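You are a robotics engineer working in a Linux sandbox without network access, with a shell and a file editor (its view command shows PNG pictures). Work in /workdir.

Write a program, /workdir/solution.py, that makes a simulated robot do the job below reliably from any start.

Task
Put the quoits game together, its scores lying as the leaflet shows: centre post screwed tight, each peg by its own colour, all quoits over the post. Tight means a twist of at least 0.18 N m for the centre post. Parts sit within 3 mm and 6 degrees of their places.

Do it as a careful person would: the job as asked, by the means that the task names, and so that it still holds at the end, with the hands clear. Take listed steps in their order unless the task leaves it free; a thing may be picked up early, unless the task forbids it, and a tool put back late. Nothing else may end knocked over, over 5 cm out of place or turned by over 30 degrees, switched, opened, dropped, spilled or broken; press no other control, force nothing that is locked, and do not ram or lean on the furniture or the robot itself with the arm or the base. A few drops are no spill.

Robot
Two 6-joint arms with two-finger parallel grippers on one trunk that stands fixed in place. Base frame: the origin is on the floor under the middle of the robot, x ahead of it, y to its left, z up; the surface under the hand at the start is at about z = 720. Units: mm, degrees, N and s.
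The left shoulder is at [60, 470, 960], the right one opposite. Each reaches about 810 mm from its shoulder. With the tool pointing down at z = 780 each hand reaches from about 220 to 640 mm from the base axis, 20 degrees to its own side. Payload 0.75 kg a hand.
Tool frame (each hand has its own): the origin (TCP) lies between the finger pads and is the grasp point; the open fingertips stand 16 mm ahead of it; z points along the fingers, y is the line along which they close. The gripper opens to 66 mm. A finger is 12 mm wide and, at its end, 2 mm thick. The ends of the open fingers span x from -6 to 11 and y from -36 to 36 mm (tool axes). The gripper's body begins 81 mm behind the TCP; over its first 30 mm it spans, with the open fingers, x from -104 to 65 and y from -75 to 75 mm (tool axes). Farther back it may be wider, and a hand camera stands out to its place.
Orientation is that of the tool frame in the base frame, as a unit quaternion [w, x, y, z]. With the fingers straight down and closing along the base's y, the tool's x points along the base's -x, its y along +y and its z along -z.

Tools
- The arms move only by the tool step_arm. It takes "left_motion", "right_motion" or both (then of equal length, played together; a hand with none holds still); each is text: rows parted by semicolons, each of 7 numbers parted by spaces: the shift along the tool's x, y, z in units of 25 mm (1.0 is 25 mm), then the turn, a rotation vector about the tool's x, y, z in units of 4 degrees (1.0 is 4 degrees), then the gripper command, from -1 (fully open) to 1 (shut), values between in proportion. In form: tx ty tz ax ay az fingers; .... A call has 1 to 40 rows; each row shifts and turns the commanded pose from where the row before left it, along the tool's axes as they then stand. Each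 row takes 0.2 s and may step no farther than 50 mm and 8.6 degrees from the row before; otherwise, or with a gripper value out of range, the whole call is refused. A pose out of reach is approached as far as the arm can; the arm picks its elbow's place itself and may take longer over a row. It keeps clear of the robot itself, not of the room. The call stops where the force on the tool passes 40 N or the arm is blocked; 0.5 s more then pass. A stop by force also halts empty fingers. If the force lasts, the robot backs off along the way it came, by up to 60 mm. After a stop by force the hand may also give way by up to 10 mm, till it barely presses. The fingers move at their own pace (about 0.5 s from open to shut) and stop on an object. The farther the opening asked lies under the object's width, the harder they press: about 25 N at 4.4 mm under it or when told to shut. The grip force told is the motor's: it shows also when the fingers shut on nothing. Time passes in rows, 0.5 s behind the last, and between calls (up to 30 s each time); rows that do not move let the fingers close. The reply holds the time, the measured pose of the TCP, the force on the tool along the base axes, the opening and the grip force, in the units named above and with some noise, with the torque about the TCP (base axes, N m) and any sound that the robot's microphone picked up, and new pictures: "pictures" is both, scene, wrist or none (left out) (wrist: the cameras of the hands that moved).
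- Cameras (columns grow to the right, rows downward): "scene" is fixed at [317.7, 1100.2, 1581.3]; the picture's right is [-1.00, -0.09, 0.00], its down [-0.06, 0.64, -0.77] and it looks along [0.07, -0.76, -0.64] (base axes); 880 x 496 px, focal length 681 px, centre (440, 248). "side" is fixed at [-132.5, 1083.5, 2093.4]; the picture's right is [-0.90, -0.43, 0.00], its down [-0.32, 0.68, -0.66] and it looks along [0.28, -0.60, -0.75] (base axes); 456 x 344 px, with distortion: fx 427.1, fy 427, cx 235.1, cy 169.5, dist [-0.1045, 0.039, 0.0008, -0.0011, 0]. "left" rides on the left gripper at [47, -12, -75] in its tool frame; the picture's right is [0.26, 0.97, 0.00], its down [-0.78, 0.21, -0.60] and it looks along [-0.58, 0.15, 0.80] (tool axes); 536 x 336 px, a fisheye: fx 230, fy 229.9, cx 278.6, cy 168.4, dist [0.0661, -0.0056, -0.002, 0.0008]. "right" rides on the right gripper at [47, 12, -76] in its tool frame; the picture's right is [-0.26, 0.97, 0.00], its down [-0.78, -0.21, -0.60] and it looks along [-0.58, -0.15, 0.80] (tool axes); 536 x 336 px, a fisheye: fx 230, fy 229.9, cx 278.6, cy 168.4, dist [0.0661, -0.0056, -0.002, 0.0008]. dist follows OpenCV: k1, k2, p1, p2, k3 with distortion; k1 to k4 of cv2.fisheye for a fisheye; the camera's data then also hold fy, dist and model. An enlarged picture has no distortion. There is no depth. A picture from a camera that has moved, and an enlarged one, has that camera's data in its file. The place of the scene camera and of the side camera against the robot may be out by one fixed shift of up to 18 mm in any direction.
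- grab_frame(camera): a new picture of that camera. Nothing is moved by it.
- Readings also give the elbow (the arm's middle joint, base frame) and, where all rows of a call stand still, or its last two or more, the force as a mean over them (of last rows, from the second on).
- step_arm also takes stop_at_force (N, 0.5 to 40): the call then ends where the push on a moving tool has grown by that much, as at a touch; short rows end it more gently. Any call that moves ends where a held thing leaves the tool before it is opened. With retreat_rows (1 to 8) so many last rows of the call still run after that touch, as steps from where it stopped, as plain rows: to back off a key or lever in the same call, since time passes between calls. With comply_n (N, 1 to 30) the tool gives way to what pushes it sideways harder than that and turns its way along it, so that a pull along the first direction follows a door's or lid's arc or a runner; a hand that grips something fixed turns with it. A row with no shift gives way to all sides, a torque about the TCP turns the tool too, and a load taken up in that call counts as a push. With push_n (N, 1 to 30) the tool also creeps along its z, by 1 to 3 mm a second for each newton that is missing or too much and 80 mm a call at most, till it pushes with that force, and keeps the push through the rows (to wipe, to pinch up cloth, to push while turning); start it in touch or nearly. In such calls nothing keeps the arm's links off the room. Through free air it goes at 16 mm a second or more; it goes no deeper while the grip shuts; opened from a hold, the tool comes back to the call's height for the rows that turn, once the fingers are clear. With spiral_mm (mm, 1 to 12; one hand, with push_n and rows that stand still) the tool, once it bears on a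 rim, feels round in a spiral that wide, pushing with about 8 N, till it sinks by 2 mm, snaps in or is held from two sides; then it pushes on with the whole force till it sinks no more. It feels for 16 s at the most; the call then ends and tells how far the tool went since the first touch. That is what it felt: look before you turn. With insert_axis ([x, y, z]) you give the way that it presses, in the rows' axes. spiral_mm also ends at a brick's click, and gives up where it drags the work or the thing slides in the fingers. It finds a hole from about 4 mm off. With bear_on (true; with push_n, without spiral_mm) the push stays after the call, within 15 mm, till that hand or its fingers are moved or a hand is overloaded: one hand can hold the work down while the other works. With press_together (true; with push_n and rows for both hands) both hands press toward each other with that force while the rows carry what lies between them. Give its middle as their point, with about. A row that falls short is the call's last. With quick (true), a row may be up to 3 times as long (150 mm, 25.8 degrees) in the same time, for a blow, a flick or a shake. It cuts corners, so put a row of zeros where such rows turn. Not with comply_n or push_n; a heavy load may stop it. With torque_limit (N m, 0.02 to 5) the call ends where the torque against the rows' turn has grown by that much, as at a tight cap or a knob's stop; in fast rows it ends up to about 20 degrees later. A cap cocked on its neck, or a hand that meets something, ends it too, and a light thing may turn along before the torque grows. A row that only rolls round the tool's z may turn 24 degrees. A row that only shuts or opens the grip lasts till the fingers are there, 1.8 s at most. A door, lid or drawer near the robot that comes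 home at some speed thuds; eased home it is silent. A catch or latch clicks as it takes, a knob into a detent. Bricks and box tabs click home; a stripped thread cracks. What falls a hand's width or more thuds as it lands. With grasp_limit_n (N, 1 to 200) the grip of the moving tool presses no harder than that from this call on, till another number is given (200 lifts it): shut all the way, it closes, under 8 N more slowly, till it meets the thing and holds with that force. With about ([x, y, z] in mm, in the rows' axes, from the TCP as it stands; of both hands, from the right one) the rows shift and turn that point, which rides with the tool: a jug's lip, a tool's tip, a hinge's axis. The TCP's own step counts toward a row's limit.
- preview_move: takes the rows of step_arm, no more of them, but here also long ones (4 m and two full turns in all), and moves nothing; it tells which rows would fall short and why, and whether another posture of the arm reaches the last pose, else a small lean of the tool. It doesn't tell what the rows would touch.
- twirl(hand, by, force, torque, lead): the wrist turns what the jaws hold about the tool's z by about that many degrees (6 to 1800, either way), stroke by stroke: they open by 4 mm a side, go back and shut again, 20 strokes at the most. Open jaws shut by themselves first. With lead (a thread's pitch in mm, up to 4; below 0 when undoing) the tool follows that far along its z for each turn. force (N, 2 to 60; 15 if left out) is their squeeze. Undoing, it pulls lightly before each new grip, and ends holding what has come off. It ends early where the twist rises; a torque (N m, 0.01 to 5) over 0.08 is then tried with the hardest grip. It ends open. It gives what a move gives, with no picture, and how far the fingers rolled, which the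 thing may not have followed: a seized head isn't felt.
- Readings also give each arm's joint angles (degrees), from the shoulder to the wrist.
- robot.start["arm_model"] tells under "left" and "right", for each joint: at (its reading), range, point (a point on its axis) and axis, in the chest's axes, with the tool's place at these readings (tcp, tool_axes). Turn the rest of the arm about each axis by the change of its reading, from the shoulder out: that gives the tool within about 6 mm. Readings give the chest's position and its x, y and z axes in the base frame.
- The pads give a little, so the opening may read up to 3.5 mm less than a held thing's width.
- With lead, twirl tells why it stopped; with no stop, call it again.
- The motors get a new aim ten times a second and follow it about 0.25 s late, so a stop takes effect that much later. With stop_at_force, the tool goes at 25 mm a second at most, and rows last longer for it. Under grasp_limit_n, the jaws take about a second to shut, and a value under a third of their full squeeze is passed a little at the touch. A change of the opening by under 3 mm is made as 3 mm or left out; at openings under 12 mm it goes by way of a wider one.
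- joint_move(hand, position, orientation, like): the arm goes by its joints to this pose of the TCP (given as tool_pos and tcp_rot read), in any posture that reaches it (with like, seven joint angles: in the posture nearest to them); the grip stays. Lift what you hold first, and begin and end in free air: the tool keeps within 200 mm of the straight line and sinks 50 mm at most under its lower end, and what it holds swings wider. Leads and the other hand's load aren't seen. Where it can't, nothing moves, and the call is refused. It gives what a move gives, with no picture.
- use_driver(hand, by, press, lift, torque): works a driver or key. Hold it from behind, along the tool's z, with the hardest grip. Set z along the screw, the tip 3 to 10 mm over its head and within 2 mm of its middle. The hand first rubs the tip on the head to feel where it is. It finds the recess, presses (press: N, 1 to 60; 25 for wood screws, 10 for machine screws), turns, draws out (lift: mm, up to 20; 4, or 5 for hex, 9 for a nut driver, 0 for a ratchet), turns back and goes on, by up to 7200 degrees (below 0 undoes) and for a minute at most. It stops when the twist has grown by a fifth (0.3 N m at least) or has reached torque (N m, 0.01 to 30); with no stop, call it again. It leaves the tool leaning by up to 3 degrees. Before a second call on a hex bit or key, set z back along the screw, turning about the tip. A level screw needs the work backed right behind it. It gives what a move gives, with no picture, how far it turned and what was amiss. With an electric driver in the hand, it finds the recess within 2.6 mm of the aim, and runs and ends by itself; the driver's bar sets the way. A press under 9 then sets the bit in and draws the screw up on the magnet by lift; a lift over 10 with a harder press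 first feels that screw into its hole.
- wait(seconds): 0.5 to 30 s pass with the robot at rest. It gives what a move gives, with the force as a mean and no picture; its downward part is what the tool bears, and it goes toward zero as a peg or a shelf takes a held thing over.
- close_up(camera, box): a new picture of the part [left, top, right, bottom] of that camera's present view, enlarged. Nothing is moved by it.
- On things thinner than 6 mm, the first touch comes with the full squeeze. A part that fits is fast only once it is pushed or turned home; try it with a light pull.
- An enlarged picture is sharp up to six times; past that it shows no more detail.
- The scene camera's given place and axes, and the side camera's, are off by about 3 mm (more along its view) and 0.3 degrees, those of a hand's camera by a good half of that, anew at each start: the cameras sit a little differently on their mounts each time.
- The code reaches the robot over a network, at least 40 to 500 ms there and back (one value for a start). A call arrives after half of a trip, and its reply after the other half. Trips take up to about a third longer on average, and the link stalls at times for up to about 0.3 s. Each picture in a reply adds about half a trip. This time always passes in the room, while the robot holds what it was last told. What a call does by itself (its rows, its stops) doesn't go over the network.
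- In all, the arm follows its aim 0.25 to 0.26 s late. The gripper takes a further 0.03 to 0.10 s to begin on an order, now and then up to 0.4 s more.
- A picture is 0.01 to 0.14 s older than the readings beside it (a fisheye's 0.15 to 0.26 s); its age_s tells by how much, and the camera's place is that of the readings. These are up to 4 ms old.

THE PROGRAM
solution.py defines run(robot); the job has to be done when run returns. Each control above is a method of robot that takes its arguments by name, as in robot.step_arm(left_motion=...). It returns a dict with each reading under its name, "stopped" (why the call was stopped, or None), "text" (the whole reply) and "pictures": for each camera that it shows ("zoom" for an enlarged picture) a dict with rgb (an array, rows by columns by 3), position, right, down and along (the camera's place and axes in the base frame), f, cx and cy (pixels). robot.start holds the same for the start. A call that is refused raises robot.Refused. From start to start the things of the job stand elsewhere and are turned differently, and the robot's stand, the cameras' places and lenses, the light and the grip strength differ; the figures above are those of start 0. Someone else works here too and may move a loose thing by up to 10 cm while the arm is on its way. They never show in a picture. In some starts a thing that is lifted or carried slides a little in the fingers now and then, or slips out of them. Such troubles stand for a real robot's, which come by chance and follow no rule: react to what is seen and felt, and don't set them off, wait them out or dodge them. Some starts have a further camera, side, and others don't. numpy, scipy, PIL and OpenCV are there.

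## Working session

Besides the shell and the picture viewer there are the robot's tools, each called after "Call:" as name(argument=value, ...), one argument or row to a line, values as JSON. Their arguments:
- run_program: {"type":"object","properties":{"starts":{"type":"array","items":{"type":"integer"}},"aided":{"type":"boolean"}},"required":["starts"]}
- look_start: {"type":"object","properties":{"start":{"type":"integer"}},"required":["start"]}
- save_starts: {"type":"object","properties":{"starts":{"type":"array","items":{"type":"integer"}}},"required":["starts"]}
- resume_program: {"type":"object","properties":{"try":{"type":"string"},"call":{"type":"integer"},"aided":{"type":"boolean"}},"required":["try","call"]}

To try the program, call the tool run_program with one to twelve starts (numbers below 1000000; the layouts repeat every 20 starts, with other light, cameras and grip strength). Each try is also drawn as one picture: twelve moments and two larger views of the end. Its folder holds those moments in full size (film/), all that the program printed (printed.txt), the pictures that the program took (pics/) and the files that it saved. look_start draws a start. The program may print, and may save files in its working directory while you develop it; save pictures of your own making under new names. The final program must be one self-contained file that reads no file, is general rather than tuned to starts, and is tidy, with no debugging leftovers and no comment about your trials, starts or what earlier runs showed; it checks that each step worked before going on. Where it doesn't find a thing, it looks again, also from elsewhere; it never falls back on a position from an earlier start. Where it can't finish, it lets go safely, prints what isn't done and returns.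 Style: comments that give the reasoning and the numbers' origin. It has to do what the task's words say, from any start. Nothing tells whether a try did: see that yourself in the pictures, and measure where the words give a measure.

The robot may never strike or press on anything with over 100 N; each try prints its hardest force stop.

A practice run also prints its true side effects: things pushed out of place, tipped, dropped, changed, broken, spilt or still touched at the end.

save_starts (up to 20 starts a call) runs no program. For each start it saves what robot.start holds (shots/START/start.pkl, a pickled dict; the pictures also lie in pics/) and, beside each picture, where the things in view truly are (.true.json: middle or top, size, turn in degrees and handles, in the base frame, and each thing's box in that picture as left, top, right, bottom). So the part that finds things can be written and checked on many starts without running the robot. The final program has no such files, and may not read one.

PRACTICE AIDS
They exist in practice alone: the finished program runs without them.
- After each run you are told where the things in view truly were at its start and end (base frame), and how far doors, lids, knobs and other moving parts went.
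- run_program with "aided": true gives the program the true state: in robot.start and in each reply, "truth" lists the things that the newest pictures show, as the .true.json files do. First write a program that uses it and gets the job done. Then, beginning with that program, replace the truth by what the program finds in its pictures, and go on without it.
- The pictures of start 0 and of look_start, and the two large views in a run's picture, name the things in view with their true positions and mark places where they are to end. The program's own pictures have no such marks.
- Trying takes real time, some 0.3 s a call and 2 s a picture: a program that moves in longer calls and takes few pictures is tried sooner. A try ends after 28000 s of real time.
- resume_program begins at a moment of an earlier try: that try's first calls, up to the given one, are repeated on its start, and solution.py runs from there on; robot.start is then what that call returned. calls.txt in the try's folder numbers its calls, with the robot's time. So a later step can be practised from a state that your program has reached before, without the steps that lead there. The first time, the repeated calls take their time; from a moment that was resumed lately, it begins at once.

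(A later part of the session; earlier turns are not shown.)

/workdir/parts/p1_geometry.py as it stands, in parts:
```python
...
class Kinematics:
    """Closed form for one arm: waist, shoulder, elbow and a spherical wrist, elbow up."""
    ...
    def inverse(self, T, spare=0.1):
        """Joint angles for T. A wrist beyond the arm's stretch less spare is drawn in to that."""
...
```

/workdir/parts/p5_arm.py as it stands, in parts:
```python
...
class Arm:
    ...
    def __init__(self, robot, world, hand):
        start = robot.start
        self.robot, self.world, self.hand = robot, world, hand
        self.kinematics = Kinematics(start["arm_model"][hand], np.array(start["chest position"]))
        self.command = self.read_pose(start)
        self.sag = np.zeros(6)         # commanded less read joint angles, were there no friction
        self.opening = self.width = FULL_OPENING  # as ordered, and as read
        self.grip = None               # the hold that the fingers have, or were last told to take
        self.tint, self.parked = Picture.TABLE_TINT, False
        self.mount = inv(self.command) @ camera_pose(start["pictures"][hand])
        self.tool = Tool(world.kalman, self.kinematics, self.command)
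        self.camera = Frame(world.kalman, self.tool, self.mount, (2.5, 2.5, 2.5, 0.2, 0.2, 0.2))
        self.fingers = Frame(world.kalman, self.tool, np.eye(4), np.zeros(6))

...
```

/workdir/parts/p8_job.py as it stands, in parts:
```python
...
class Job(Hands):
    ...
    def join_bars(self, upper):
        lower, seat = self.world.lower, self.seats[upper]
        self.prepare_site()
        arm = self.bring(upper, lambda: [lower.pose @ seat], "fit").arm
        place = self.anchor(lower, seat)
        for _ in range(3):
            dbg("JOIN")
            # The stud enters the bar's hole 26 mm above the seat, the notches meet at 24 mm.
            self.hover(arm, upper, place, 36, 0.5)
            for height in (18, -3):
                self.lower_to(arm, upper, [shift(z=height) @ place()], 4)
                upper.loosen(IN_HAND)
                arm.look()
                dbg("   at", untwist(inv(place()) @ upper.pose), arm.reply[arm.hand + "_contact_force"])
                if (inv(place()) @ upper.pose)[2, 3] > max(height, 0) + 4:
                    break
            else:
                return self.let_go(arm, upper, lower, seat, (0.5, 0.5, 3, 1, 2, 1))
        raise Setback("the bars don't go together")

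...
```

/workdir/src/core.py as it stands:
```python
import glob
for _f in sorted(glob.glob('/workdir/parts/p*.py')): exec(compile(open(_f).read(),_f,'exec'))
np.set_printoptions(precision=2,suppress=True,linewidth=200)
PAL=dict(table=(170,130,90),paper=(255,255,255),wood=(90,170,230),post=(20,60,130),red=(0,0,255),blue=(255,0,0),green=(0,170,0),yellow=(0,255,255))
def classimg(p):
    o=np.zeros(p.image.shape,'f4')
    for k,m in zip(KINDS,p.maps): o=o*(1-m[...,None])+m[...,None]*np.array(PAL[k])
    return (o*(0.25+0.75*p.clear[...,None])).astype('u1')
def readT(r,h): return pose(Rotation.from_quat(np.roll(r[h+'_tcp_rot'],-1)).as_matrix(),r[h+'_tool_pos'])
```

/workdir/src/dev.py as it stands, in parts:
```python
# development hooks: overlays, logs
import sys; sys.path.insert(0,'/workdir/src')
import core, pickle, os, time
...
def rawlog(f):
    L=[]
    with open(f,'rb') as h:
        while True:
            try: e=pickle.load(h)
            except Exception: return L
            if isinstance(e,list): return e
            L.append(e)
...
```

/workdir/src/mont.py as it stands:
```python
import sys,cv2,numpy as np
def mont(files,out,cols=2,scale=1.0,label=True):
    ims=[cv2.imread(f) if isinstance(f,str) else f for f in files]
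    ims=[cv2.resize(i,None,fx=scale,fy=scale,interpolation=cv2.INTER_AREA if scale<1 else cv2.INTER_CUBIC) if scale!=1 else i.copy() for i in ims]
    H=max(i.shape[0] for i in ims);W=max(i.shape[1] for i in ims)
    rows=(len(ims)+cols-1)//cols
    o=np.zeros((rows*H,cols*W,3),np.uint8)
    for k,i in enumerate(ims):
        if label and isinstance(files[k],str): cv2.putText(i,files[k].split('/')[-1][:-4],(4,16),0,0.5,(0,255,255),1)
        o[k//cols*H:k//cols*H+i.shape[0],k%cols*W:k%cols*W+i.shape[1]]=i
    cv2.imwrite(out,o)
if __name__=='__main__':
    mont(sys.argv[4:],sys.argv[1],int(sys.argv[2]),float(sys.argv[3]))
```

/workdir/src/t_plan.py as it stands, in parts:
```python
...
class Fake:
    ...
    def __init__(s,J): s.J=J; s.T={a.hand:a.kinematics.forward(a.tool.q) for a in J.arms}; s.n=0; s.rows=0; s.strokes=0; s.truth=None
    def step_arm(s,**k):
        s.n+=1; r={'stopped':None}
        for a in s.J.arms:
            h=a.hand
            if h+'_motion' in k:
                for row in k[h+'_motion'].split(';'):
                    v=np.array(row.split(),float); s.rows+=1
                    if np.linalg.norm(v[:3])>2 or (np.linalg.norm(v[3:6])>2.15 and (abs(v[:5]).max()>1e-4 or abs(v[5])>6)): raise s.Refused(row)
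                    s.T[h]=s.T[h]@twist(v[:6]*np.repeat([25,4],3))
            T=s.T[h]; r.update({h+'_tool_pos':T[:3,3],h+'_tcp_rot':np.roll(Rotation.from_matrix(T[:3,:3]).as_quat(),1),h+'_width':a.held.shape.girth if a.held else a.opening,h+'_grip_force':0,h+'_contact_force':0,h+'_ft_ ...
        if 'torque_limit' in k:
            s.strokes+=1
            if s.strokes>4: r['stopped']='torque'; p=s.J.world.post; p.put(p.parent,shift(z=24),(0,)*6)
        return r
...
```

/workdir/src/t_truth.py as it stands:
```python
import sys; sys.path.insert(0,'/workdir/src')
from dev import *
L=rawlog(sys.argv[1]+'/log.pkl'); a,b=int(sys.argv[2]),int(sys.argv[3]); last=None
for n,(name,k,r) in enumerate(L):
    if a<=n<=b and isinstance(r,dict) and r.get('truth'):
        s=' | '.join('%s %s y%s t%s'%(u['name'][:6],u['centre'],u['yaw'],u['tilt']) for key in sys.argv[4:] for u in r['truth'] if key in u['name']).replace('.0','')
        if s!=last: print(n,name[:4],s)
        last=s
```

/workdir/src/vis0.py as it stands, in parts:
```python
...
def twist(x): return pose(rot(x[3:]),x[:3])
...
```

Call:
run_program(
  starts=[1,2,3,4,5,6,7,8],
  aided=true,
)

```text
start 1: the program ran to its end; ended at 1090 s after 575 calls; force stops 0; side effects: none; picture: runs/026_start1/film.png
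truly, at the start (base frame, mm): lower cross bar middle [373.0, 15.0, 739.0], turned -63.0 degrees; upper cross bar middle [534.0, -21.0, 732.0], turned -87.0 degrees; red quoit peg middle [462.0, 355.0, 772.0], turned -87.0 degrees; blue quoit peg middle [457.0, 459.0, 772.0], turned -87.0 degrees; green quoit peg middle [465.0, 303.0, 772.0], turned -87.0 degrees; yellow quoit peg middle [460.0, 407.0, 772.0], turned -87.0 degrees; rope quoit middle [354.0, -358.0, 727.0], turned -113.0 degrees; rope quoit middle [478.0, -234.0, 727.0], turned 104.0 degrees; rope quoit middle [656.0, -194.0, 727.0], turned 22.0 degrees; centre post middle [299.0, 205.0, 733.0], turned -168.0 degrees; leaflet middle [721.0, 145.0, 853.0], turned -86.0 degrees
truly, at the end (base frame, mm): lower cross bar middle [403.0, 172.0, 739.0], turned -97.0 degrees; upper cross bar middle [403.0, 172.0, 732.0], turned -8.0 degrees; red quoit peg middle [418.0, 289.0, 770.0], turned -4.0 degrees; blue quoit peg middle [390.0, 54.0, 772.0], turned -63.0 degrees; green quoit peg middle [520.0, 156.0, 770.0], turned -138.0 degrees; yellow quoit peg middle [287.0, 187.0, 770.0], turned -128.0 degrees; rope quoit middle [403.0, 171.0, 779.0], turned -105.0 degrees; rope quoit middle [404.0, 173.0, 751.0], turned -143.0 degrees; rope quoit middle [403.0, 170.0, 765.0], turned -46.0 degrees; centre post middle [403.0, 172.0, 795.0], turned 55.0 degrees
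centre post: the lower bar is not where it was
quoit 1: the quoit 1 is not where it was
quoit 2: the fingers missed the quoit 2

start 2: the program ran to its end; ended at 982 s after 563 calls; force stops 0; side effects: none; picture: runs/026_start2/film.png
truly, at the start (base frame, mm): lower cross bar middle [362.0, 70.0, 739.0], turned -100.0 degrees; upper cross bar middle [583.0, 70.0, 732.0], turned -83.0 degrees; red quoit peg middle [539.0, 367.0, 772.0], turned -90.0 degrees; blue quoit peg middle [540.0, 471.0, 772.0], turned -90.0 degrees; green quoit peg middle [539.0, 315.0, 772.0], turned -90.0 degrees; yellow quoit peg middle [540.0, 419.0, 772.0], turned -90.0 degrees; rope quoit middle [319.0, -220.0, 727.0], turned 108.0 degrees; rope quoit middle [483.0, -191.0, 727.0], turned 55.0 degrees; rope quoit middle [636.0, -292.0, 727.0], turned 161.0 degrees; centre post middle [330.0, 311.0, 733.0], turned -77.0 degrees
truly, at the end (base frame, mm): lower cross bar middle [361.0, 108.0, 739.0], turned -32.0 degrees; upper cross bar middle [360.0, 108.0, 732.0], turned 58.0 degrees; red quoit peg middle [262.0, 170.0, 770.0], turned -48.0 degrees; blue quoit peg middle [460.0, 47.0, 772.0], turned -34.0 degrees; green quoit peg middle [424.0, 208.0, 771.0], turned -109.0 degrees; yellow quoit peg middle [298.0, 8.0, 770.0], turned -139.0 degrees; rope quoit middle [362.0, 109.0, 765.0], turned 32.0 degrees; rope quoit middle [360.0, 109.0, 751.0], turned 143.0 degrees; rope quoit middle [362.0, 112.0, 779.0], turned 174.0 degrees; centre post middle [361.0, 108.0, 795.0], turned 74.0 degrees
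blue peg: the lower bar is not where it was
blue peg: the lower bar is not where it was

start 3: the program ran to its end; ended at 966 s after 503 calls; force stops 0; side effects: none; picture: runs/026_start3/film.png
truly, at the start (base frame, mm): lower cross bar middle [519.0, 17.0, 739.0], turned 9.0 degrees; upper cross bar middle [552.0, -201.0, 732.0], turned -2.0 degrees; red quoit peg middle [531.0, 310.0, 772.0], turned -89.0 degrees; blue quoit peg middle [529.0, 414.0, 772.0], turned -89.0 degrees; green quoit peg middle [532.0, 258.0, 772.0], turned -89.0 degrees; yellow quoit peg middle [530.0, 362.0, 772.0], turned -89.0 degrees; rope quoit middle [324.0, -359.0, 727.0], turned 163.0 degrees; rope quoit middle [504.0, -323.0, 727.0], turned 147.0 degrees; rope quoit middle [692.0, -387.0, 727.0], turned -97.0 degrees; centre post middle [384.0, 137.0, 733.0], turned 51.0 degrees
truly, at the end (base frame, mm): lower cross bar middle [356.0, 79.0, 739.0], turned -46.0 degrees; upper cross bar middle [356.0, 79.0, 732.0], turned 44.0 degrees; red quoit peg middle [273.0, 164.0, 771.0], turned -59.0 degrees; blue quoit peg middle [438.0, -6.0, 770.0], turned -79.0 degrees; green quoit peg middle [441.0, 161.0, 770.0], turned -121.0 degrees; yellow quoit peg middle [272.0, -3.0, 770.0], turned -154.0 degrees; rope quoit middle [355.0, 79.0, 765.0], turned 43.0 degrees; rope quoit middle [357.0, 80.0, 751.0], turned -109.0 degrees; rope quoit middle [776.0, -438.0, 727.0], turned -91.0 degrees; centre post middle [356.0, 79.0, 795.0], turned -97.0 degrees
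quoit 3: the quoit 3 is not where it was
quoit 3: no arm can move the quoit 3
quoit 3: no arm can move the quoit 3
quoit 3: no arm can move the quoit 3
quoit 3: no arm can move the quoit 3
quoit 3: no arm can move the quoit 3

start 4: the program ran to its end; ended at 1227 s after 639 calls; force stops 0; side effects: none; picture: runs/026_start4/film.png
truly, at the start (base frame, mm): lower cross bar middle [347.0, 73.0, 739.0], turned -169.0 degrees; upper cross bar middle [354.0, -65.0, 732.0], turned 8.0 degrees; red quoit peg middle [350.0, 436.0, 772.0], turned -83.0 degrees; blue quoit peg middle [338.0, 539.0, 772.0], turned -83.0 degrees; green quoit peg middle [356.0, 384.0, 772.0], turned -83.0 degrees; yellow quoit peg middle [344.0, 487.0, 772.0], turned -83.0 degrees; rope quoit middle [225.0, -282.0, 727.0], turned -31.0 degrees; rope quoit middle [352.0, -216.0, 727.0], turned -42.0 degrees; rope quoit middle [651.0, -110.0, 727.0], turned -34.0 degrees; centre post middle [267.0, 270.0, 733.0], turned -44.0 degrees; leaflet middle [626.0, 228.0, 853.0], turned -84.0 degrees
truly, at the end (base frame, mm): lower cross bar middle [354.0, 123.0, 739.0], turned -45.0 degrees; upper cross bar middle [353.0, 123.0, 732.0], turned 45.0 degrees; red quoit peg middle [270.0, 207.0, 770.0], turned -71.0 degrees; blue quoit peg middle [436.0, 38.0, 770.0], turned -84.0 degrees; green quoit peg middle [437.0, 205.0, 770.0], turned -97.0 degrees; yellow quoit peg middle [270.0, 40.0, 770.0], turned -159.0 degrees; rope quoit middle [353.0, 125.0, 765.0], turned -165.0 degrees; rope quoit middle [352.0, 121.0, 751.0], turned 64.0 degrees; rope quoit middle [646.0, -104.0, 727.0], turned -41.0 degrees; centre post middle [354.0, 123.0, 795.0], turned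 -91.0 degrees
upper bar: the bars don't go together
upper bar: the bars don't go together
upper bar: the bars don't go together
quoit 3: the fingers missed the quoit 3
quoit 3: the fingers missed the quoit 3
quoit 3: the fingers missed the quoit 3
quoit 3: the quoit 3 slipped out
quoit 3: the quoit 3 slipped out
quoit 3: the quoit 3 slipped out

start 5: the program ran to its end; ended at 947 s after 542 calls; force stops 0; side effects: none; picture: runs/026_start5/film.png
truly, at the start (base frame, mm): lower cross bar middle [436.0, 135.0, 739.0], turned 2.0 degrees; upper cross bar middle [241.0, -92.0, 732.0], turned -90.0 degrees; red quoit peg middle [487.0, 319.0, 772.0], turned -88.0 degrees; blue quoit peg middle [484.0, 423.0, 772.0], turned -88.0 degrees; green quoit peg middle [489.0, 267.0, 772.0], turned -88.0 degrees; yellow quoit peg middle [485.0, 371.0, 772.0], turned -88.0 degrees; rope quoit middle [397.0, -21.0, 727.0], turned 23.0 degrees; rope quoit middle [473.0, -163.0, 727.0], turned -86.0 degrees; rope quoit middle [579.0, -313.0, 727.0], turned 165.0 degrees; centre post middle [344.0, 348.0, 733.0], turned -171.0 degrees
truly, at the end (base frame, mm): lower cross bar middle [409.0, 166.0, 739.0], turned 1.0 degrees; upper cross bar middle [409.0, 166.0, 732.0], turned 91.0 degrees; red quoit peg middle [291.0, 165.0, 771.0], turned -57.0 degrees; blue quoit peg middle [527.0, 168.0, 770.0], turned 164.0 degrees; green quoit peg middle [407.0, 284.0, 770.0], turned -86.0 degrees; yellow quoit peg middle [411.0, 47.0, 770.0], turned -135.0 degrees; rope quoit middle [409.0, 168.0, 751.0], turned 141.0 degrees; rope quoit middle [410.0, 166.0, 765.0], turned 65.0 degrees; rope quoit middle [409.0, 167.0, 779.0], turned -164.0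 degrees; centre post middle [409.0, 166.0, 795.0], turned 77.0 degrees
quoit 1: the quoit 1 is not where it was

start 6: the program ran to its end; ended at 713 s after 382 calls; force stops 0; side effects: none; picture: runs/026_start6/film.png
truly, at the start (base frame, mm): lower cross bar middle [383.0, 53.0, 739.0], turned 39.0 degrees; upper cross bar middle [419.0, -133.0, 732.0], turned 23.0 degrees; red quoit peg middle [458.0, 265.0, 772.0], turned -86.0 degrees; blue quoit peg middle [452.0, 368.0, 772.0], turned -86.0 degrees; green quoit peg middle [462.0, 213.0, 772.0], turned -86.0 degrees; yellow quoit peg middle [455.0, 316.0, 772.0], turned -86.0 degrees; rope quoit middle [298.0, -322.0, 727.0], turned -102.0 degrees; rope quoit middle [435.0, -350.0, 727.0], turned -40.0 degrees; rope quoit middle [716.0, -301.0, 727.0], turned 42.0 degrees; centre post middle [357.0, 279.0, 733.0], turned 11.0 degrees
truly, at the end (base frame, mm): lower cross bar middle [379.0, 59.0, 739.0], turned 40.0 degrees; upper cross bar middle [379.0, 58.0, 732.0], turned 130.0 degrees; red quoit peg middle [289.0, -18.0, 770.0], turned -76.0 degrees; blue quoit peg middle [470.0, 134.0, 771.0], turned -45.0 degrees; green quoit peg middle [302.0, 148.0, 772.0], turned -84.0 degrees; yellow quoit peg middle [455.0, -31.0, 770.0], turned -174.0 degrees; rope quoit middle [379.0, 58.0, 765.0], turned 73.0 degrees; rope quoit middle [378.0, 56.0, 751.0], turned 90.0 degrees; rope quoit middle [380.0, 60.0, 779.0], turned 127.0 degrees; centre post middle [379.0, 59.0, 795.0], turned 92.0 degrees

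start 7: the program ran to its end; ended at 861 s after 477 calls; force stops 0; side effects: none; picture: runs/026_start7/film.png
truly, at the start (base frame, mm): lower cross bar middle [322.0, 168.0, 739.0], turned -7.0 degrees; upper cross bar middle [372.0, -4.0, 732.0], turned 47.0 degrees; red quoit peg middle [435.0, 339.0, 772.0], turned -87.0 degrees; blue quoit peg middle [430.0, 443.0, 772.0], turned -87.0 degrees; green quoit peg middle [438.0, 287.0, 772.0], turned -87.0 degrees; yellow quoit peg middle [433.0, 391.0, 772.0], turned -87.0 degrees; rope quoit middle [254.0, -284.0, 727.0], turned 118.0 degrees; rope quoit middle [410.0, -262.0, 727.0], turned -109.0 degrees; rope quoit middle [698.0, -220.0, 727.0], turned 17.0 degrees; centre post middle [220.0, 328.0, 733.0], turned 85.0 degrees; leaflet middle [655.0, 144.0, 853.0], turned -89.0 degrees
truly, at the end (base frame, mm): lower cross bar middle [345.0, 85.0, 739.0], turned -135.0 degrees; upper cross bar middle [346.0, 85.0, 732.0], turned -45.0 degrees; red quoit peg middle [430.0, 168.0, 770.0], turned -57.0 degrees; blue quoit peg middle [261.0, 2.0, 770.0], turned -71.0 degrees; green quoit peg middle [429.0, 1.0, 770.0], turned -167.0 degrees; yellow quoit peg middle [263.0, 169.0, 770.0], turned -138.0 degrees; rope quoit middle [345.0, 85.0, 751.0], turned 13.0 degrees; rope quoit middle [346.0, 86.0, 779.0], turned -5.0 degrees; rope quoit middle [344.0, 86.0, 765.0], turned 106.0 degrees; centre post middle [345.0, 85.0, 795.0], turned -116.0 degrees

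start 8: the program ran to its end; ended at 1028 s after 573 calls; force stops 0; side effects: none; picture: runs/026_start8/film.png
truly, at the start (base frame, mm): lower cross bar middle [453.0, 261.0, 739.0], turned -88.0 degrees; upper cross bar middle [492.0, -28.0, 732.0], turned -9.0 degrees; red quoit peg middle [539.0, 345.0, 772.0], turned -96.0 degrees; blue quoit peg middle [549.0, 448.0, 772.0], turned -96.0 degrees; green quoit peg middle [534.0, 293.0, 772.0], turned -96.0 degrees; yellow quoit peg middle [544.0, 396.0, 772.0], turned -96.0 degrees; rope quoit middle [282.0, -295.0, 727.0], turned -99.0 degrees; rope quoit middle [378.0, -173.0, 727.0], turned -43.0 degrees; rope quoit middle [542.0, -243.0, 727.0], turned -48.0 degrees; centre post middle [338.0, 220.0, 733.0], turned -85.0 degrees
truly, at the end (base frame, mm): lower cross bar middle [353.0, 91.0, 739.0], turned -45.0 degrees; upper cross bar middle [353.0, 91.0, 732.0], turned 45.0 degrees; red quoit peg middle [270.0, 174.0, 770.0], turned -70.0 degrees; blue quoit peg middle [437.0, 8.0, 770.0], turned -56.0 degrees; green quoit peg middle [436.0, 175.0, 770.0], turned -123.0 degrees; yellow quoit peg middle [270.0, 8.0, 770.0], turned -139.0 degrees; rope quoit middle [350.0, 89.0, 765.0], turned 126.0 degrees; rope quoit middle [354.0, 91.0, 751.0], turned 47.0 degrees; rope quoit middle [353.0, 91.0, 779.0], turned -62.0 degrees; centre post middle [353.0, 91.0, 795.0], turned -89.0 degrees
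centre post: the centre post is not where it was
centre post: the centre post is not where it was
centre post: the centre post is not where it was
centre post: the centre post is not where it was
centre post: the centre post is not where it was
```

```bash
cd /workdir; cat > src/sec.sh <<'E'
# sec.sh run start from-pattern to-pattern [width] [keep looks]
f=/workdir/runs/$(printf %03d $1)_start$2/dbg.txt
sed -n "/$3/,/$4/p" $f | { if [ -z "$6" ]; then grep -v -e "  look " -e "  err "; elif [ "$6" = e ]; then grep -v "  look "; else cat; fi; } | sed 's/TRUE //; s/\.0,/,/g; s/\.0\]/]/g; s/\.0 / /g; s/  */ /g; s/\[ /[/g' | cut -c1-${5:-130}
E
for i in 1 2 3 4 5 6 7 8; do echo "$i: $(grep -h TWIST runs/026_start$i/dbg.txt | tr '\n' ' ') wind $(grep -h ' wind' runs/026_start$i/dbg.txt | awk '{printf "%s ",$2}') grip $(grep -h closed runs/026_start$i/dbg.txt | head -1) $(grep -h SOUND runs/026_start$i/dbg.txt)"; done; bash src/sec.sh 26 4 "STEP upper" "STEP centre"
```

```text
1: TWIST 0.13 TWIST 0.12 TWIST 0.19  wind 0.33 0.26 0.2 0.17 0.21 0.12 0.09 0.05 0.1 0.07 0.25 0.21 0.12 0.19 0.31 0.05 0.07 0.1 0.07 0.1 0.26 0.23 0.22 0.2 0.36 0.09 0.05 0.06 0.07 0.06  grip closed 43.4 33.2 None 
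2: TWIST 0.31  wind 0.25 0.32 0.36 0.41 0.4 0.07 0.06 0.07 0.07 0.06  grip closed 43.6 32.9 None 
3: TWIST 0.15 TWIST 0.17 TWIST 0.15  wind 0.35 0.31 0.28 0.26 0.15 0.05 0.09 0.08 0.12 0.09 0.27 0.23 0.2 0.22 0.28 0.08 0.03 0.08 0.05 0.08 0.24 0.26 0.22 0.16 0.25 0.06 0.09 0.08 0.07 0.07  grip closed 24.1 28.0 None 
4: TWIST 0.23  wind 0.37 0.28 0.33 0.29 0.25 0.07 0.06 0.05 0.03 0.1  grip closed 43.8 32.7 None 
5: TWIST 0.15 TWIST 0.18  wind 0.36 0.31 0.27 0.16 0.19 0.1 0.11 0.12 0.08 0.04 0.29 0.28 0.23 0.24 0.32 0.11 0.07 0.11 0.08 0.09  grip closed 40.6 0.1 None 
6: TWIST 0.32  wind 0.42 0.45 0.43 0.37 0.29 0.05 0.08 0.07 0.07 0.05  grip closed 43.6 33.0 None 
7: TWIST 0.23  wind 0.29 0.33 0.21 0.29 0.37 0.06 0.08 0.05 0.07 0.07  grip closed 43.7 33.1 None 
8: TWIST 0.14 TWIST 0.12 TWIST 0.13  wind 0.34 0.14 0.18 0.25 0.29 0.11 0.06 0.1 0.04 0.12 0.26 0.3 0.21 0.17 0.18 0.1 0.13 0.09 0.07 0.09 0.29 0.26 0.19 0.14 0.25 0.05 0.1 0.1 0.08 0.04  grip closed 43.7 33.5 None 
STEP upper bar call 18 clock 37.0
site True [350. 120. 720.16] -45.0
TAKE lower bar left 1.44 [-33.5 0. 21. -0. 180. -0. ] [50.53 47.54 78.87 0.15 53.68 -118.74]
closed 43.8 32.7 None
in hand [-0.3 -0.01 -0.25 0.17 -0.14 -0.42] 43.8
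SET DOWN lower bar [350. 120. 720.16] [50.77 36.05 103.02 0.01 40.91 5.76]
site False [350.16 122.47 719.52] -45.02
TAKE centre post left 0 [-5.24 0. 49. 127.26 -0.04 127.26] [43.96 23.04 134.14 -0. 22.81 0.53]
closed 23.8 34 None
in hand [-0.01 0.06 -1.39 -0. 0.96 -0.34] 23.8
SET DOWN centre post [464.6 295.76 731.22] [28.74 35.77 105.03 0.03 39.23 58.71]
TAKE upper bar right 4.64 [-59.22 0. 22.27 -0. 168. -0. ] [63.33 38.76 98.57 -16.13 37.06 67.01]
closed 43.5 33.6 None
in hand [-0.68 -0.14 -0.77 -0.09 -0.38 0.01] 43.5
JOIN
 at [1.92 0.81 25.13 0.01 -0.5 -0.16] [-1.8, -4.2, 4.6]
JOIN
 at [3.75 1.38 26.7 0.18 -1.14 0.03] [-3.8, -9.4, 5]
JOIN
 at [3.1 1.11 26.84 0.06 -1.13 0.04] [-2.3, -4.6, 3.2]
SETBACK the bars don't go together
STEP upper bar call 129 clock 231.6
site False [349.49 122.47 719.02] -45.02
JOIN
 at [2.71 1.45 26.76 0.02 -0.82 -0.24] [-4.9, -11.6, 5.3]
JOIN
 at [2.42 1.43 26.54 0.25 -2.27 0.04] [-4.5, -11.3, 4.6]
JOIN
 at [2.06 1.22 26.41 0.09 -0.86 -0.02] [-3.3, -7.6, 5]
SETBACK the bars don't go together
STEP upper bar call 182 clock 323.9
site False [349.61 122.52 718.93] -45.0
JOIN
 at [1.94 0.28 25.96 -0.01 -2.23 -0.32] [-5.9, -14.7, 4.4]
JOIN
 at [1.71 0.48 25.42 -0.1 -1.45 -0.18] [-5.7, -15.2, 5.2]
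JOIN
 at [2.96 0.93 25.91 0.02 -0.85 -0.02] [-5.7, -16.6, 5.7]
SETBACK the bars don't go together
STEP upper bar call 223 clock 392.9
site False [349.64 122.55 718.95] -45.0
JOIN
 at [0.67 0.27 20.06 0.17 -0.17 -0.02] [0.5, 1.9, -0.1]
 at [2.12 0.54 0.78 -0.11 -0.04 0.07] [-6.1, -13.7, 3.8]
seated upper bar [0.41 0.29 0.25 -0.04 0.24 0.01] 0
STEP centre post call 245 clock 432.5
```

```bash
cd /workdir && cat > src/t_calls.py <<'E'
import sys; sys.path.insert(0,'/workdir/src')
from dev import *
L=rawlog('/workdir/runs/%03d_start%s/log.pkl'%(int(sys.argv[1]),sys.argv[2])); st=L[0][2]; a,b=int(sys.argv[3]),int(sys.argv[4])
K={h:Kinematics(st['arm_model'][h],np.array(st['chest position'])) for h in('left','right')}; C={h:readT(st,h) for h in K}
f=lambda v,d=1:' '.join('%.*f'%(d,x) for x in v)
for n,(name,k,r) in enumerate(L):
    if name!='step_arm' or isinstance(r,tuple): continue
    for h in K:
        if h+'_motion' in k:
            rows=k[h+'_motion'].split(';')
            for row in rows: v=np.array(row.split(),float); C[h]=C[h]@twist(v[:6]*np.repeat([25,4],3))
            if r['stopped']: C[h]=readT(r,h)
            q=K[h].inverse(C[h]); m=K[h].inverse(readT(r,h))
            s=' | '.join('%s %s y%s t%s'%(u['name'][:3],f(u['centre'],0),u['yaw'],u['tilt']) for key in sys.argv[5:] for u in r.get('truth') or () if key in u['name'] and (key!='rope' or np.linalg.norm(u['centre']-C[h][:3,3])<150)).replace('.0','')
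            if a<=n<=b: print(n,h[0],'n%d'%len(rows),'q',f(m),'lag',f(q-m),'F',f(r[h+'_contact_force'],0),'w',r[h+'_width'],(r['stopped'] or '')[:50],s)
E
python3 src/t_calls.py 26 4 170 200 upper; python3 src/t_calls.py 26 4 236 245 upper
```

```text
171 r n10 q 67.7 58.8 48.2 -6.8 64.7 21.9 lag 0.1 0.7 -1.1 0.3 1.0 -0.2 F 2 3 -0 w 43.5  upp 349 121 771 y44 t0
173 r n10 q 67.6 59.0 47.7 -6.8 65.0 21.5 lag 0.2 0.7 -0.6 0.3 0.6 0.0 F 1 1 0 w 43.5  upp 351 121 772 y45 t0
175 r n10 q 67.6 59.3 47.7 -6.4 65.2 21.5 lag 0.2 0.4 -0.3 -0.0 0.3 0.1 F -1 -4 0 w 43.5  upp 349 120 768 y44 t0
177 r n10 q 67.6 58.9 48.4 -6.7 64.4 21.6 lag 0.2 0.7 -0.8 0.2 1.0 0.1 F 1 1 0 w 43.5  upp 350 120 769 y44 t0
179 r n10 q 67.7 59.1 48.1 -6.7 65.1 21.6 lag 0.2 0.5 -0.6 0.2 0.4 0.1 F -1 -5 -0 w 43.5  upp 349 119 767 y44 t0
181 r n6 q 67.7 60.1 48.3 -6.8 63.1 21.6 lag -0.2 1.2 -0.9 0.4 0.4 -0.1 F -3 -8 5 w 43.5  upp 350 122 758 y45 t1
183 r n4 q 67.7 60.1 48.4 -6.9 62.9 21.7 lag -0.2 1.3 -1.0 0.5 0.6 -0.1 F -3 -8 4 w 43.5  upp 350 122 758 y45 t1
184 r n11 q 67.7 55.3 46.3 -6.1 71.2 21.1 lag -0.2 0.4 -2.0 0.1 1.2 -0.4 F -0 -1 -2 w 43.5  upp 347 118 815 y44 t1
186 r n5 q 67.7 59.8 47.2 -6.4 65.8 21.3 lag -0.3 0.9 -1.0 0.2 0.8 -0.1 F 0 1 2 w 43.5  upp 348 120 766 y45 t0
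188 r n10 q 67.6 59.5 47.6 -6.5 65.7 21.5 lag 0.1 0.7 -1.0 0.2 0.6 -0.1 F -1 -6 0 w 43.5  upp 348 118 766 y44 t1
190 r n10 q 67.6 59.2 48.0 -6.6 65.0 21.6 lag 0.1 0.9 -1.5 0.4 1.2 -0.3 F -1 -1 0 w 43.5  upp 349 120 768 y44 t0
192 r n6 q 67.6 60.9 47.2 -6.7 64.2 21.7 lag -0.3 1.1 -1.4 0.7 0.4 -0.7 F -6 -15 4 w 43.5  upp 350 121 758 y44 t2
194 r n11 q 67.6 57.4 40.5 -5.2 75.8 20.2 lag -0.5 0.7 -1.9 0.3 1.1 -0.5 F 0 -0 -2 w 43.5  upp 346 123 825 y45 t1
196 r n5 q 67.2 61.6 42.8 -5.2 69.9 20.3 lag -0.5 0.8 -1.2 0.1 0.9 -0.3 F -1 -4 -0 w 43.5  upp 349 120 768 y45 t0
198 r n10 q 67.1 61.9 42.8 -5.4 70.1 20.1 lag 0.3 0.5 -1.1 -0.1 0.5 0.2 F -6 -12 -0 w 43.5  upp 350 118 765 y45 t1
200 r n10 q 67.4 61.1 43.6 -5.9 68.9 20.7 lag 0.2 1.0 -1.8 0.1 1.4 -0.0 F 2 3 -0 w 43.5  upp 350 121 771 y45 t1
237 r n10 q 67.1 63.8 38.6 -5.1 73.4 20.0 lag 0.3 0.7 -1.3 0.1 1.0 0.0 F -2 -5 0 w 43.5  upp 350 119 767 y45 t0
239 r n6 q 67.1 65.1 39.1 -5.1 71.5 19.9 lag -0.1 1.0 -1.5 0.4 1.1 -0.2 F 0 2 -0 w 43.5  upp 350 120 752 y45 t0
241 r n7 q 67.1 67.6 37.8 -5.2 70.1 20.0 lag 0.0 0.8 -1.1 0.1 0.4 0.2 F -6 -14 4 w 43.5  upp 350 121 732 y45 t0
243 r n4 q 67.2 67.7 38.0 -5.4 69.4 20.1 lag -0.0 0.7 -1.2 0.3 1.2 0.0 F 1 2 1 w 62.5  upp 351 121 732 y45 t0
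244 r n9 q 67.2 61.2 38.1 -5.3 75.6 19.9 lag -0.1 0.1 -3.2 0.3 1.9 -0.4 F 2 5 -3 w 62.5  upp 351 121 732 y45 t0
```

```bash
cd /workdir && cat > src/stat.sh <<'E'
for d in /workdir/runs/$(printf %03d $1)_start*; do f=$d/dbg.txt; echo "${d##*start}: join $(grep -c JOIN $f) mount $(grep -c MOUNT $f) strokes $(grep -c ^stroke $f) plant $(grep -c PLANT $f) ring $(grep -c RING $f) takes $(grep -c TAKE $f) errs $(grep -c '  err' $f) gates $(grep -c GATE $f) steps $(grep STEP $f | sed 's/.*call \([0-9]*\).*/\1/' | tr '\n' ' ') $(grep -h TWIST $f | tr '\n' ' ') $(grep END $f)"; done
E
bash src/stat.sh 26; bash src/sec.sh 26 2 "STEP blue" "STEP green"; bash src/sec.sh 26 8 "MOUNT" "STEP red" 100 | grep -v -e wind -e closed
```

```text
1: join 2 mount 1 strokes 8 plant 4 ring 3 takes 16 errs 128 gates 0 steps 18 101 206 252 287 318 359 402 434 461 495 523  TWIST 0.13 TWIST 0.12 TWIST 0.19  END 575 1089.8 []
2: join 1 mount 1 strokes 6 plant 14 ring 3 takes 11 errs 139 gates 2 steps 18 83 205 238 300 369 397 434 469 502 533  TWIST 0.31  END 563 981.7 []
3: join 1 mount 1 strokes 8 plant 5 ring 2 takes 13 errs 103 gates 0 steps 18 96 287 314 361 392 443 471 494 499 502 502 502 502  TWIST 0.15 TWIST 0.17 TWIST 0.15  END 503 965.4 ['quoit 3']
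4: join 10 mount 1 strokes 6 plant 4 ring 2 takes 17 errs 163 gates 7 steps 18 129 182 223 245 368 403 436 465 496 524 553 563 574 585 597 616  TWIST 0.23  END 639 1227.2 ['quoit 3']
5: join 2 mount 1 strokes 7 plant 4 ring 3 takes 16 errs 118 gates 0 steps 18 128 263 294 337 372 409 414 437 490  TWIST 0.15 TWIST 0.18  END 542 946.7 []
6: join 1 mount 1 strokes 6 plant 4 ring 3 takes 10 errs 79 gates 0 steps 18 48 177 208 239 274 305 331 356  TWIST 0.32  END 382 713.3 []
7: join 1 mount 1 strokes 6 plant 4 ring 3 takes 14 errs 105 gates 0 steps 18 122 260 295 328 361 396 420 449  TWIST 0.23  END 477 860.8 []
8: join 2 mount 1 strokes 8 plant 7 ring 3 takes 17 errs 122 gates 7 steps 18 119 123 126 129 134 137 298 331 416 455 488 516 543  TWIST 0.14 TWIST 0.12 TWIST 0.13  END 573 1028.0 []
STEP blue peg call 238 clock 431.1
TAKE blue peg left 0.44 [0.54 -0.93 50.31 85.59 148.25 -7.49] [-3.86 36.27 93.01 12.33 46.91 -72. ]
closed 18.4 33.4 None
in hand [-0.01 -0.1 0.05 -0.34 -0.05 0.06] 18.4
PLANT 12
 at [-0.02 0.11 14.63 0.25 0.12 -0.49] [-7.2, 10.7, 3.9]
PLANT -12
 at [2.09 0.01 19.47 1.53 0.47 0.16] [5.4, -5.2, 6.3]
PLANT 0
 at [0.17 0.1 15.65 0.24 0.33 -0.05] [-0.5, 0.1, 3]
PLANT 12
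 at [-0.25 0.68 14.75 1.02 1.09 -0.02] [-5.3, 7.5, 2.7]
PLANT -12
SETBACK the lower bar is not where it was
STEP blue peg call 300 clock 530.7
SEEK lower bar 0
SEEK lower bar 90
PLANT 12
 at [-0.27 -4.7 18.65 0.33 0.97 -0.26] [4.1, -5.1, 4.2]
PLANT -12
 at [-0.46 0.7 14.81 1.55 0.33 0.08] [-6.6, 7.9, 4.2]
PLANT 0
 at [-0.06 0.45 17.52 0.2 0.01 0. ] [-3.2, 4.8, 5.1]
PLANT 12
 at [-0.67 1.03 15.36 3.8 2.49 -0.24] [3.2, -3.9, 2.9]
PLANT -12
SETBACK the lower bar is not where it was
STEP blue peg call 369 clock 640.5
SEEK lower bar 0
SEEK lower bar 90
PLANT 12
 at [-0.57 0.23 14.33 -0.22 -0.38 -1.3 ] [-6.8, 8.9, 4.9]
 at [-0.37 0.31 11.14 5.6 3.91 1.86] [-10.8, 12.5, 11.3]
 at [-3.21 2.44 -4.27 1. 5.41 4.1 ] [-1.3, 0.9, 9.2]
seated blue peg [0.27 -0.62 2.15 -4.68 1. 89.95] 0
STEP green peg call 397 clock 686.8
MOUNT
 at [0.02 -0.15 2.76 -0.01 -0.21 -0.01] [0.9, -0.3, 3.1]
stroke -148.86 None [-0.08, 0.02, 0.08] 24.5 26.87
stroke -149.44 None [0.13, -0.01, 0.06] 24.5 27.1
stroke -149.1 None [-0.09, -0.04, 0.07] 24.5 26.4
stroke -149.06 None [0.14, 0.05, 0.08] 24.5 25.61
stroke -149.18 None [-0.04, -0.01, 0.1] 24.5 24.55
stroke 45.3 stopped in row 15 (left hand): the torque grew by the amount [0.07, 0.07, -0.23] 24.5 23
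TWIST 0.14
stroke 135.88 stopped in row 3 (left hand): the torque grew by the amount [0.05, -0.04, -0.27] 24.5 
TWIST 0.12
stroke 134.95 stopped in row 3 (left hand): the torque grew by the amount [0.06, 0.1, -0.19] 24.5 22
TWIST 0.13
seated centre post [0.15 0.02 -1.51 -0.04 -0.03 134.93] 0
STEP red peg call 298 clock 544.5
```

```bash
cd /workdir && python3 src/t_calls.py 26 2 250 300 "blue q" lower | awk '$3!="n10"' | cut -c1-170; python3 src/t_calls.py 26 2 380 397 "blue q" lower | cut -c1-170; grep -E "look (29[0-9]|30[0-6])" runs/026_start2/dbg.txt | cut -c1-150
```

```text
250 l n4 q -2.8 36.1 93.3 10.0 44.4 -67.2 lag -0.0 0.3 -0.4 -1.8 0.5 0.9 F 1 -1 3 w 18.4  blu 540 470 772 y-91 t0 | low 355 83 739 y-46 t0
251 l n7 q -2.8 31.7 92.1 8.7 50.9 -66.0 lag 0.2 -1.3 -0.9 -1.6 0.1 1.2 F -0 -1 -4 w 18.4  blu 538 471 812 y-91 t0 | low 355 83 739 y-46 t0
253 l n31 q 47.9 49.4 49.0 9.2 67.2 5.5 lag 0.1 0.5 0.5 -0.2 -0.2 -0.5 F 1 -2 2 w 18.4  blu 448 1 869 y-74 t12 | low 355 83 739 y-46 t0
255 l n7 q 47.9 55.2 52.8 11.0 60.5 2.3 lag 0.2 0.4 0.5 -0.0 -0.5 -0.5 F -2 2 1 w 18.4  blu 441 3 792 y-76 t12 | low 355 83 739 y-46 t0
263 l n26 q 52.7 56.9 50.3 -3.1 61.2 10.9 lag 0.4 0.5 -0.0 -0.3 -0.6 0.3 F -7 11 4 w 18.4  blu 438 -3 784 y-77 t0 | low 356 82 739 y-46 t0
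267 l n5 q 56.9 57.9 46.6 -17.2 66.7 19.4 lag -0.0 0.6 0.4 -0.1 -0.2 0.2 F 1 -1 3 w 18.4  blu 440 1 797 y-75 t13 | low 355 87 739 y-44 t0
273 l n26 q 52.1 56.2 51.0 -3.5 61.2 12.1 lag 0.3 -0.3 1.4 0.0 -0.9 -0.0 F 5 -5 6 w 18.4  blu 444 4 787 y-76 t2 | low 356 87 739 y-44 t0
277 l n4 q 52.3 53.0 55.0 -3.2 57.8 12.3 lag 0.4 -0.1 1.6 -0.2 -0.9 -0.1 F 0 -1 3 w 18.4  blu 442 1 800 y-76 t1 | low 356 87 739 y-44 t0
285 l n15 q 52.1 54.4 55.3 -3.1 56.9 12.3 lag 0.3 0.2 0.7 -0.3 -0.8 0.2 F -0 0 3 w 18.4  blu 442 4 785 y-76 t1 | low 357 86 739 y-44 t0
289 l n5 q 47.1 51.7 58.9 12.0 55.3 2.4 lag -0.1 0.5 0.3 0.1 -0.2 -0.4 F 1 -2 3 w 18.4  blu 445 10 798 y-75 t13 | low 353 90 739 y-44 t0
297 l n24 q 51.9 53.8 56.8 -3.3 56.0 12.7 lag 0.4 0.6 -0.2 -0.4 -0.3 0.1 F -5 8 3 w 18.4  blu 442 7 783 y-76 t2 | low 355 89 739 y-43 t0
381 l n10 q 51.1 41.2 82.8 -21.7 31.1 69.3 lag 0.4 0.2 1.0 -0.1 -0.5 -0.1 F 1 0 2 w 18.4  blu 459 51 795 y-35 t12 | low 358 110 739 y-34 t0
383 l n10 q 51.0 41.2 82.9 -20.7 31.3 68.3 lag 0.4 0.2 0.9 -0.7 -0.6 0.5 F 1 -1 2 w 18.4  blu 458 51 794 y-35 t12 | low 358 110 739 y-34 t0
385 l n27 q 54.3 47.7 71.7 -27.5 46.5 70.0 lag 0.5 0.7 -0.2 -0.4 -0.2 0.2 F -7 9 5 w 18.4  blu 458 48 783 y-36 t1 | low 357 111 739 y-32 t0
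387 l n9 q 53.9 48.8 70.3 -27.7 46.7 71.0 lag 0.3 1.5 0.5 -0.1 -1.2 0.9 F -7 8 16 w 18.4  blu 463 47 780 y-37 t10 | low 357 111 739 y-32 t0
388 l n5 q 53.4 48.9 70.0 -26.1 46.8 71.4 lag 0.7 2.1 1.3 1.3 -0.7 0.3 F -2 6 20 w 18.4  blu 464 48 779 y-37 t11 | low 357 111 739 y-32 t0
389 l n5 q 53.4 48.9 69.9 -26.1 46.9 71.7 lag 0.2 0.9 0.2 -0.1 -1.2 0.5 F -11 12 11 w 18.4  blu 464 48 779 y-37 t11 | low 358 111 739 y-32 t0
391 l n8 q 55.4 47.7 75.4 -38.6 40.7 82.6 lag 0.6 0.9 1.4 0.1 -1.7 0.5 F -5 3 15 w 18.4  blu 466 46 779 y-37 t10 | low 360 108 739 y-32 t0
392 l n5 q 54.2 47.8 75.4 -32.7 39.8 82.1 lag 1.5 3.1 2.4 1.1 0.1 0.7 F 2 -0 22 w 18.9  blu 462 48 778 y-35 t6 | low 360 108 739 y-32 t0
393 l n5 q 54.3 48.4 75.5 -32.2 39.2 81.9 lag 0.3 0.3 0.9 -0.1 -1.0 0.5 F -1 1 9 w 18.4  blu 459 48 772 y-34 t4 | low 360 108 739 y-32 t0
395 l n4 q 54.3 48.5 75.6 -32.3 38.7 82.6 lag 0.2 0.2 0.9 -0.0 -0.4 -0.2 F 1 -1 3 w 38.5  blu 459 47 772 y-34 t4 | low 360 108 739 y-32 t0
396 l n9 q 54.4 43.0 75.2 -27.0 44.8 76.8 lag 0.3 -1.4 0.0 -0.7 -0.2 0.2 F -0 0 -4 w 38.5  blu 459 47 772 y-34 t4 | low 360 108 739 y-32 t0
  look 290l low:47/1.00 blu:50/1.00
  look 292l low:44/0.98 blu:50/1.00
  look 294l low:44/0.98 blu:51/1.00
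  look 296l low:42/0.98 blu:53/1.00
  look 298l low:39/1.00 blu:51/1.00
  look 300l low:52/0.33! blu:53/1.00
  look 303l low:26/0.00? upp:155/0.98GATE! blu:53/0.98 gre:53/1.00 cen:47/0.28! rac:94/0.86
  look 305l low:126/0.35! FOUND-low[345.  98. 739.] upp:49/1.00 red:52/1.00 blu:55/1.00 cen:41/1.00 q1:58/1.00
```

```bash
cd /workdir && grep -E -A0 "look (11[7-9]|12[0-9]|13[0-9])" runs/026_start8/dbg.txt | cut -c1-170; python3 src/t_truth.py runs/026_start8 0 150 post;  cd runs/026_start8/ov; python3 /workdir/src/mont.py /workdir/v/a.png 2 0.7 121l.jpg 123l.jpg 125l.jpg 131l.jpg
```

```text
  look 119r low:172/0.98 upp:104/1.00 cen:54/0.80
--
  look 123l low:165/0.94 upp:150/0.94 gre:57/1.00 cen:93/0.86 rac:68/1.00
--
  look 126l upp:138/0.93 cen:61/0.98
--
  look 129l low:175/0.95 upp:172/0.96 gre:37/1.00 cen:98/0.97 rac:44/1.00
--
  look 132l upp:146/0.91 cen:64/1.00
  look 134l cen:110/0.69! FOUND-cen[333. 215. 732.]
--
  look 137l low:169/0.95 upp:158/0.95 gre:47/1.00 cen:95/1.00 rac:54/1.00
0 star centre [338, 220, 733] y-85 t90
149 step centre [339, 220, 733] y53 t90
150 step centre [339, 219, 777] y-5 t90[ WARN:0@0.007] global loadsave.cpp:275 findDecoder imread_('121l.jpg'): can't open/read file: check file path/integrity
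[ WARN:0@0.008] global loadsave.cpp:275 findDecoder imread_('125l.jpg'): can't open/read file: check file path/integrity
[ WARN:0@0.009] global loadsave.cpp:275 findDecoder imread_('131l.jpg'): can't open/read file: check file path/integrity
Traceback (most recent call last):
  File "/workdir/src/mont.py", line 13, in <module>
    mont(sys.argv[4:],sys.argv[1],int(sys.argv[2]),float(sys.argv[3]))
    ~~~~^^^^^^^^^^^^^^^^^^^^^^^^^^^^^^^^^^^^^^^^^^^^^^^^^^^^^^^^^^^^^^
  File "/workdir/src/mont.py", line 4, in mont
    ims=[cv2.resize(i,None,fx=scale,fy=scale,interpolation=cv2.INTER_AREA if scale<1 else cv2.INTER_CUBIC) if scale!=1 else i.copy() for i in ims]
         ~~~~~~~~~~^^^^^^^^^^^^^^^^^^^^^^^^^^^^^^^^^^^^^^^^^^^^^^^^^^^^^^^^^^^^^^^^^^^^^^^^^^^^^^^^^^^^^^^
cv2.error: OpenCV(4.12.0) /io/opencv/modules/imgproc/src/resize.cpp:4208: error: (-215:Assertion failed) !ssize.empty() in function 'resize'
```

```bash
cd /workdir && bash src/sec.sh 26 8 "call 119" "MOUNT" 120 | head -24; python3 src/t_calls.py 26 8 148 151 post; cd runs/026_start8/ov; python3 /workdir/src/mont.py /workdir/v/a.png 3 0.6 123l.jpg 126l.jpg 129l.jpg 134l.jpg 148l.jpg 151l.jpg; ls | sed -n 58,68p | tr '\n' ' '
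```

```text
STEP centre post call 119 clock 212.1
TAKE centre post left 0 [-5.24 -0. 54. -0.01 90. 0.01] [43.65 32.1 113.04 -0.03 34.88 -41.93]
SETBACK the centre post is not where it was
STEP centre post call 123 clock 228.3
TAKE centre post left 0.11 [-6.51 0.02 77.23 163.06 -0.26 76.04] [21.17 34.73 133.46 101.58 36.31 -161.89]
SETBACK the centre post is not where it was
STEP centre post call 126 clock 233.3
TAKE centre post left 0 [-5.24 -0.01 54. -0.1 90. 0.1 ] [42.04 31.08 116.01 4.9 30.43 -48.09]
SETBACK the centre post is not where it was
STEP centre post call 129 clock 240.4
TAKE centre post left 0.11 [-6.51 0.03 77.23 163.04 -0.35 76.03] [18.95 34.55 134.37 101.34 39.61 -163.95]
SETBACK the centre post is not where it was
STEP centre post call 134 clock 248.1
TAKE centre post left 0 [-5.24 -0. 54. -0.01 90. 0.01] [43.21 31.32 114.53 0.33 33.94 -42.87]
SETBACK the centre post is not where it was
STEP centre post call 137 clock 255.3
TAKE centre post left 0.11 [-6.51 0.01 77.23 163.12 -0.06 76.06] [20.28 32.68 134.48 99.39 36.56 -160.23]
closed 24.5 32.7 None
in hand [0.88 -0.14 -1.77 -0.48 1.02 -0.56] 24.5
SET DOWN centre post [360. 240. 719.14] [35.26 55.44 66.04 4.22 108.37 4.68]
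TAKE centre post left 0 [0. -0. 80. -173.87 -46.59 0. ] [37.42 22.26 113.87 0.16 43.72 37.31]
closed 24.5 32.9 None
in hand [-0.45 0.06 0.25 0.84 -0.21 0. ] 24.5
MOUNT
149 l n4 q 19.1 32.3 134.7 101.8 36.3 -156.0 lag 0.1 0.7 0.0 0.7 0.2 -0.5 F -3 0 5 w 24.5  cen 339 220 733 y53 t90
150 l n7 q 19.0 22.7 136.1 90.2 35.7 -141.7 lag -0.1 -0.2 1.0 1.6 0.6 -1.6 F 4 -1 -4 w 24.5  cen 339 219 777 y-5 t90
129l.jpg 132l.jpg 134l.jpg 137l.jpg 140l.jpg 142l.jpg 144l.jpg 146l.jpg 148l.jpg 151l.jpg 153l.jpg 
```

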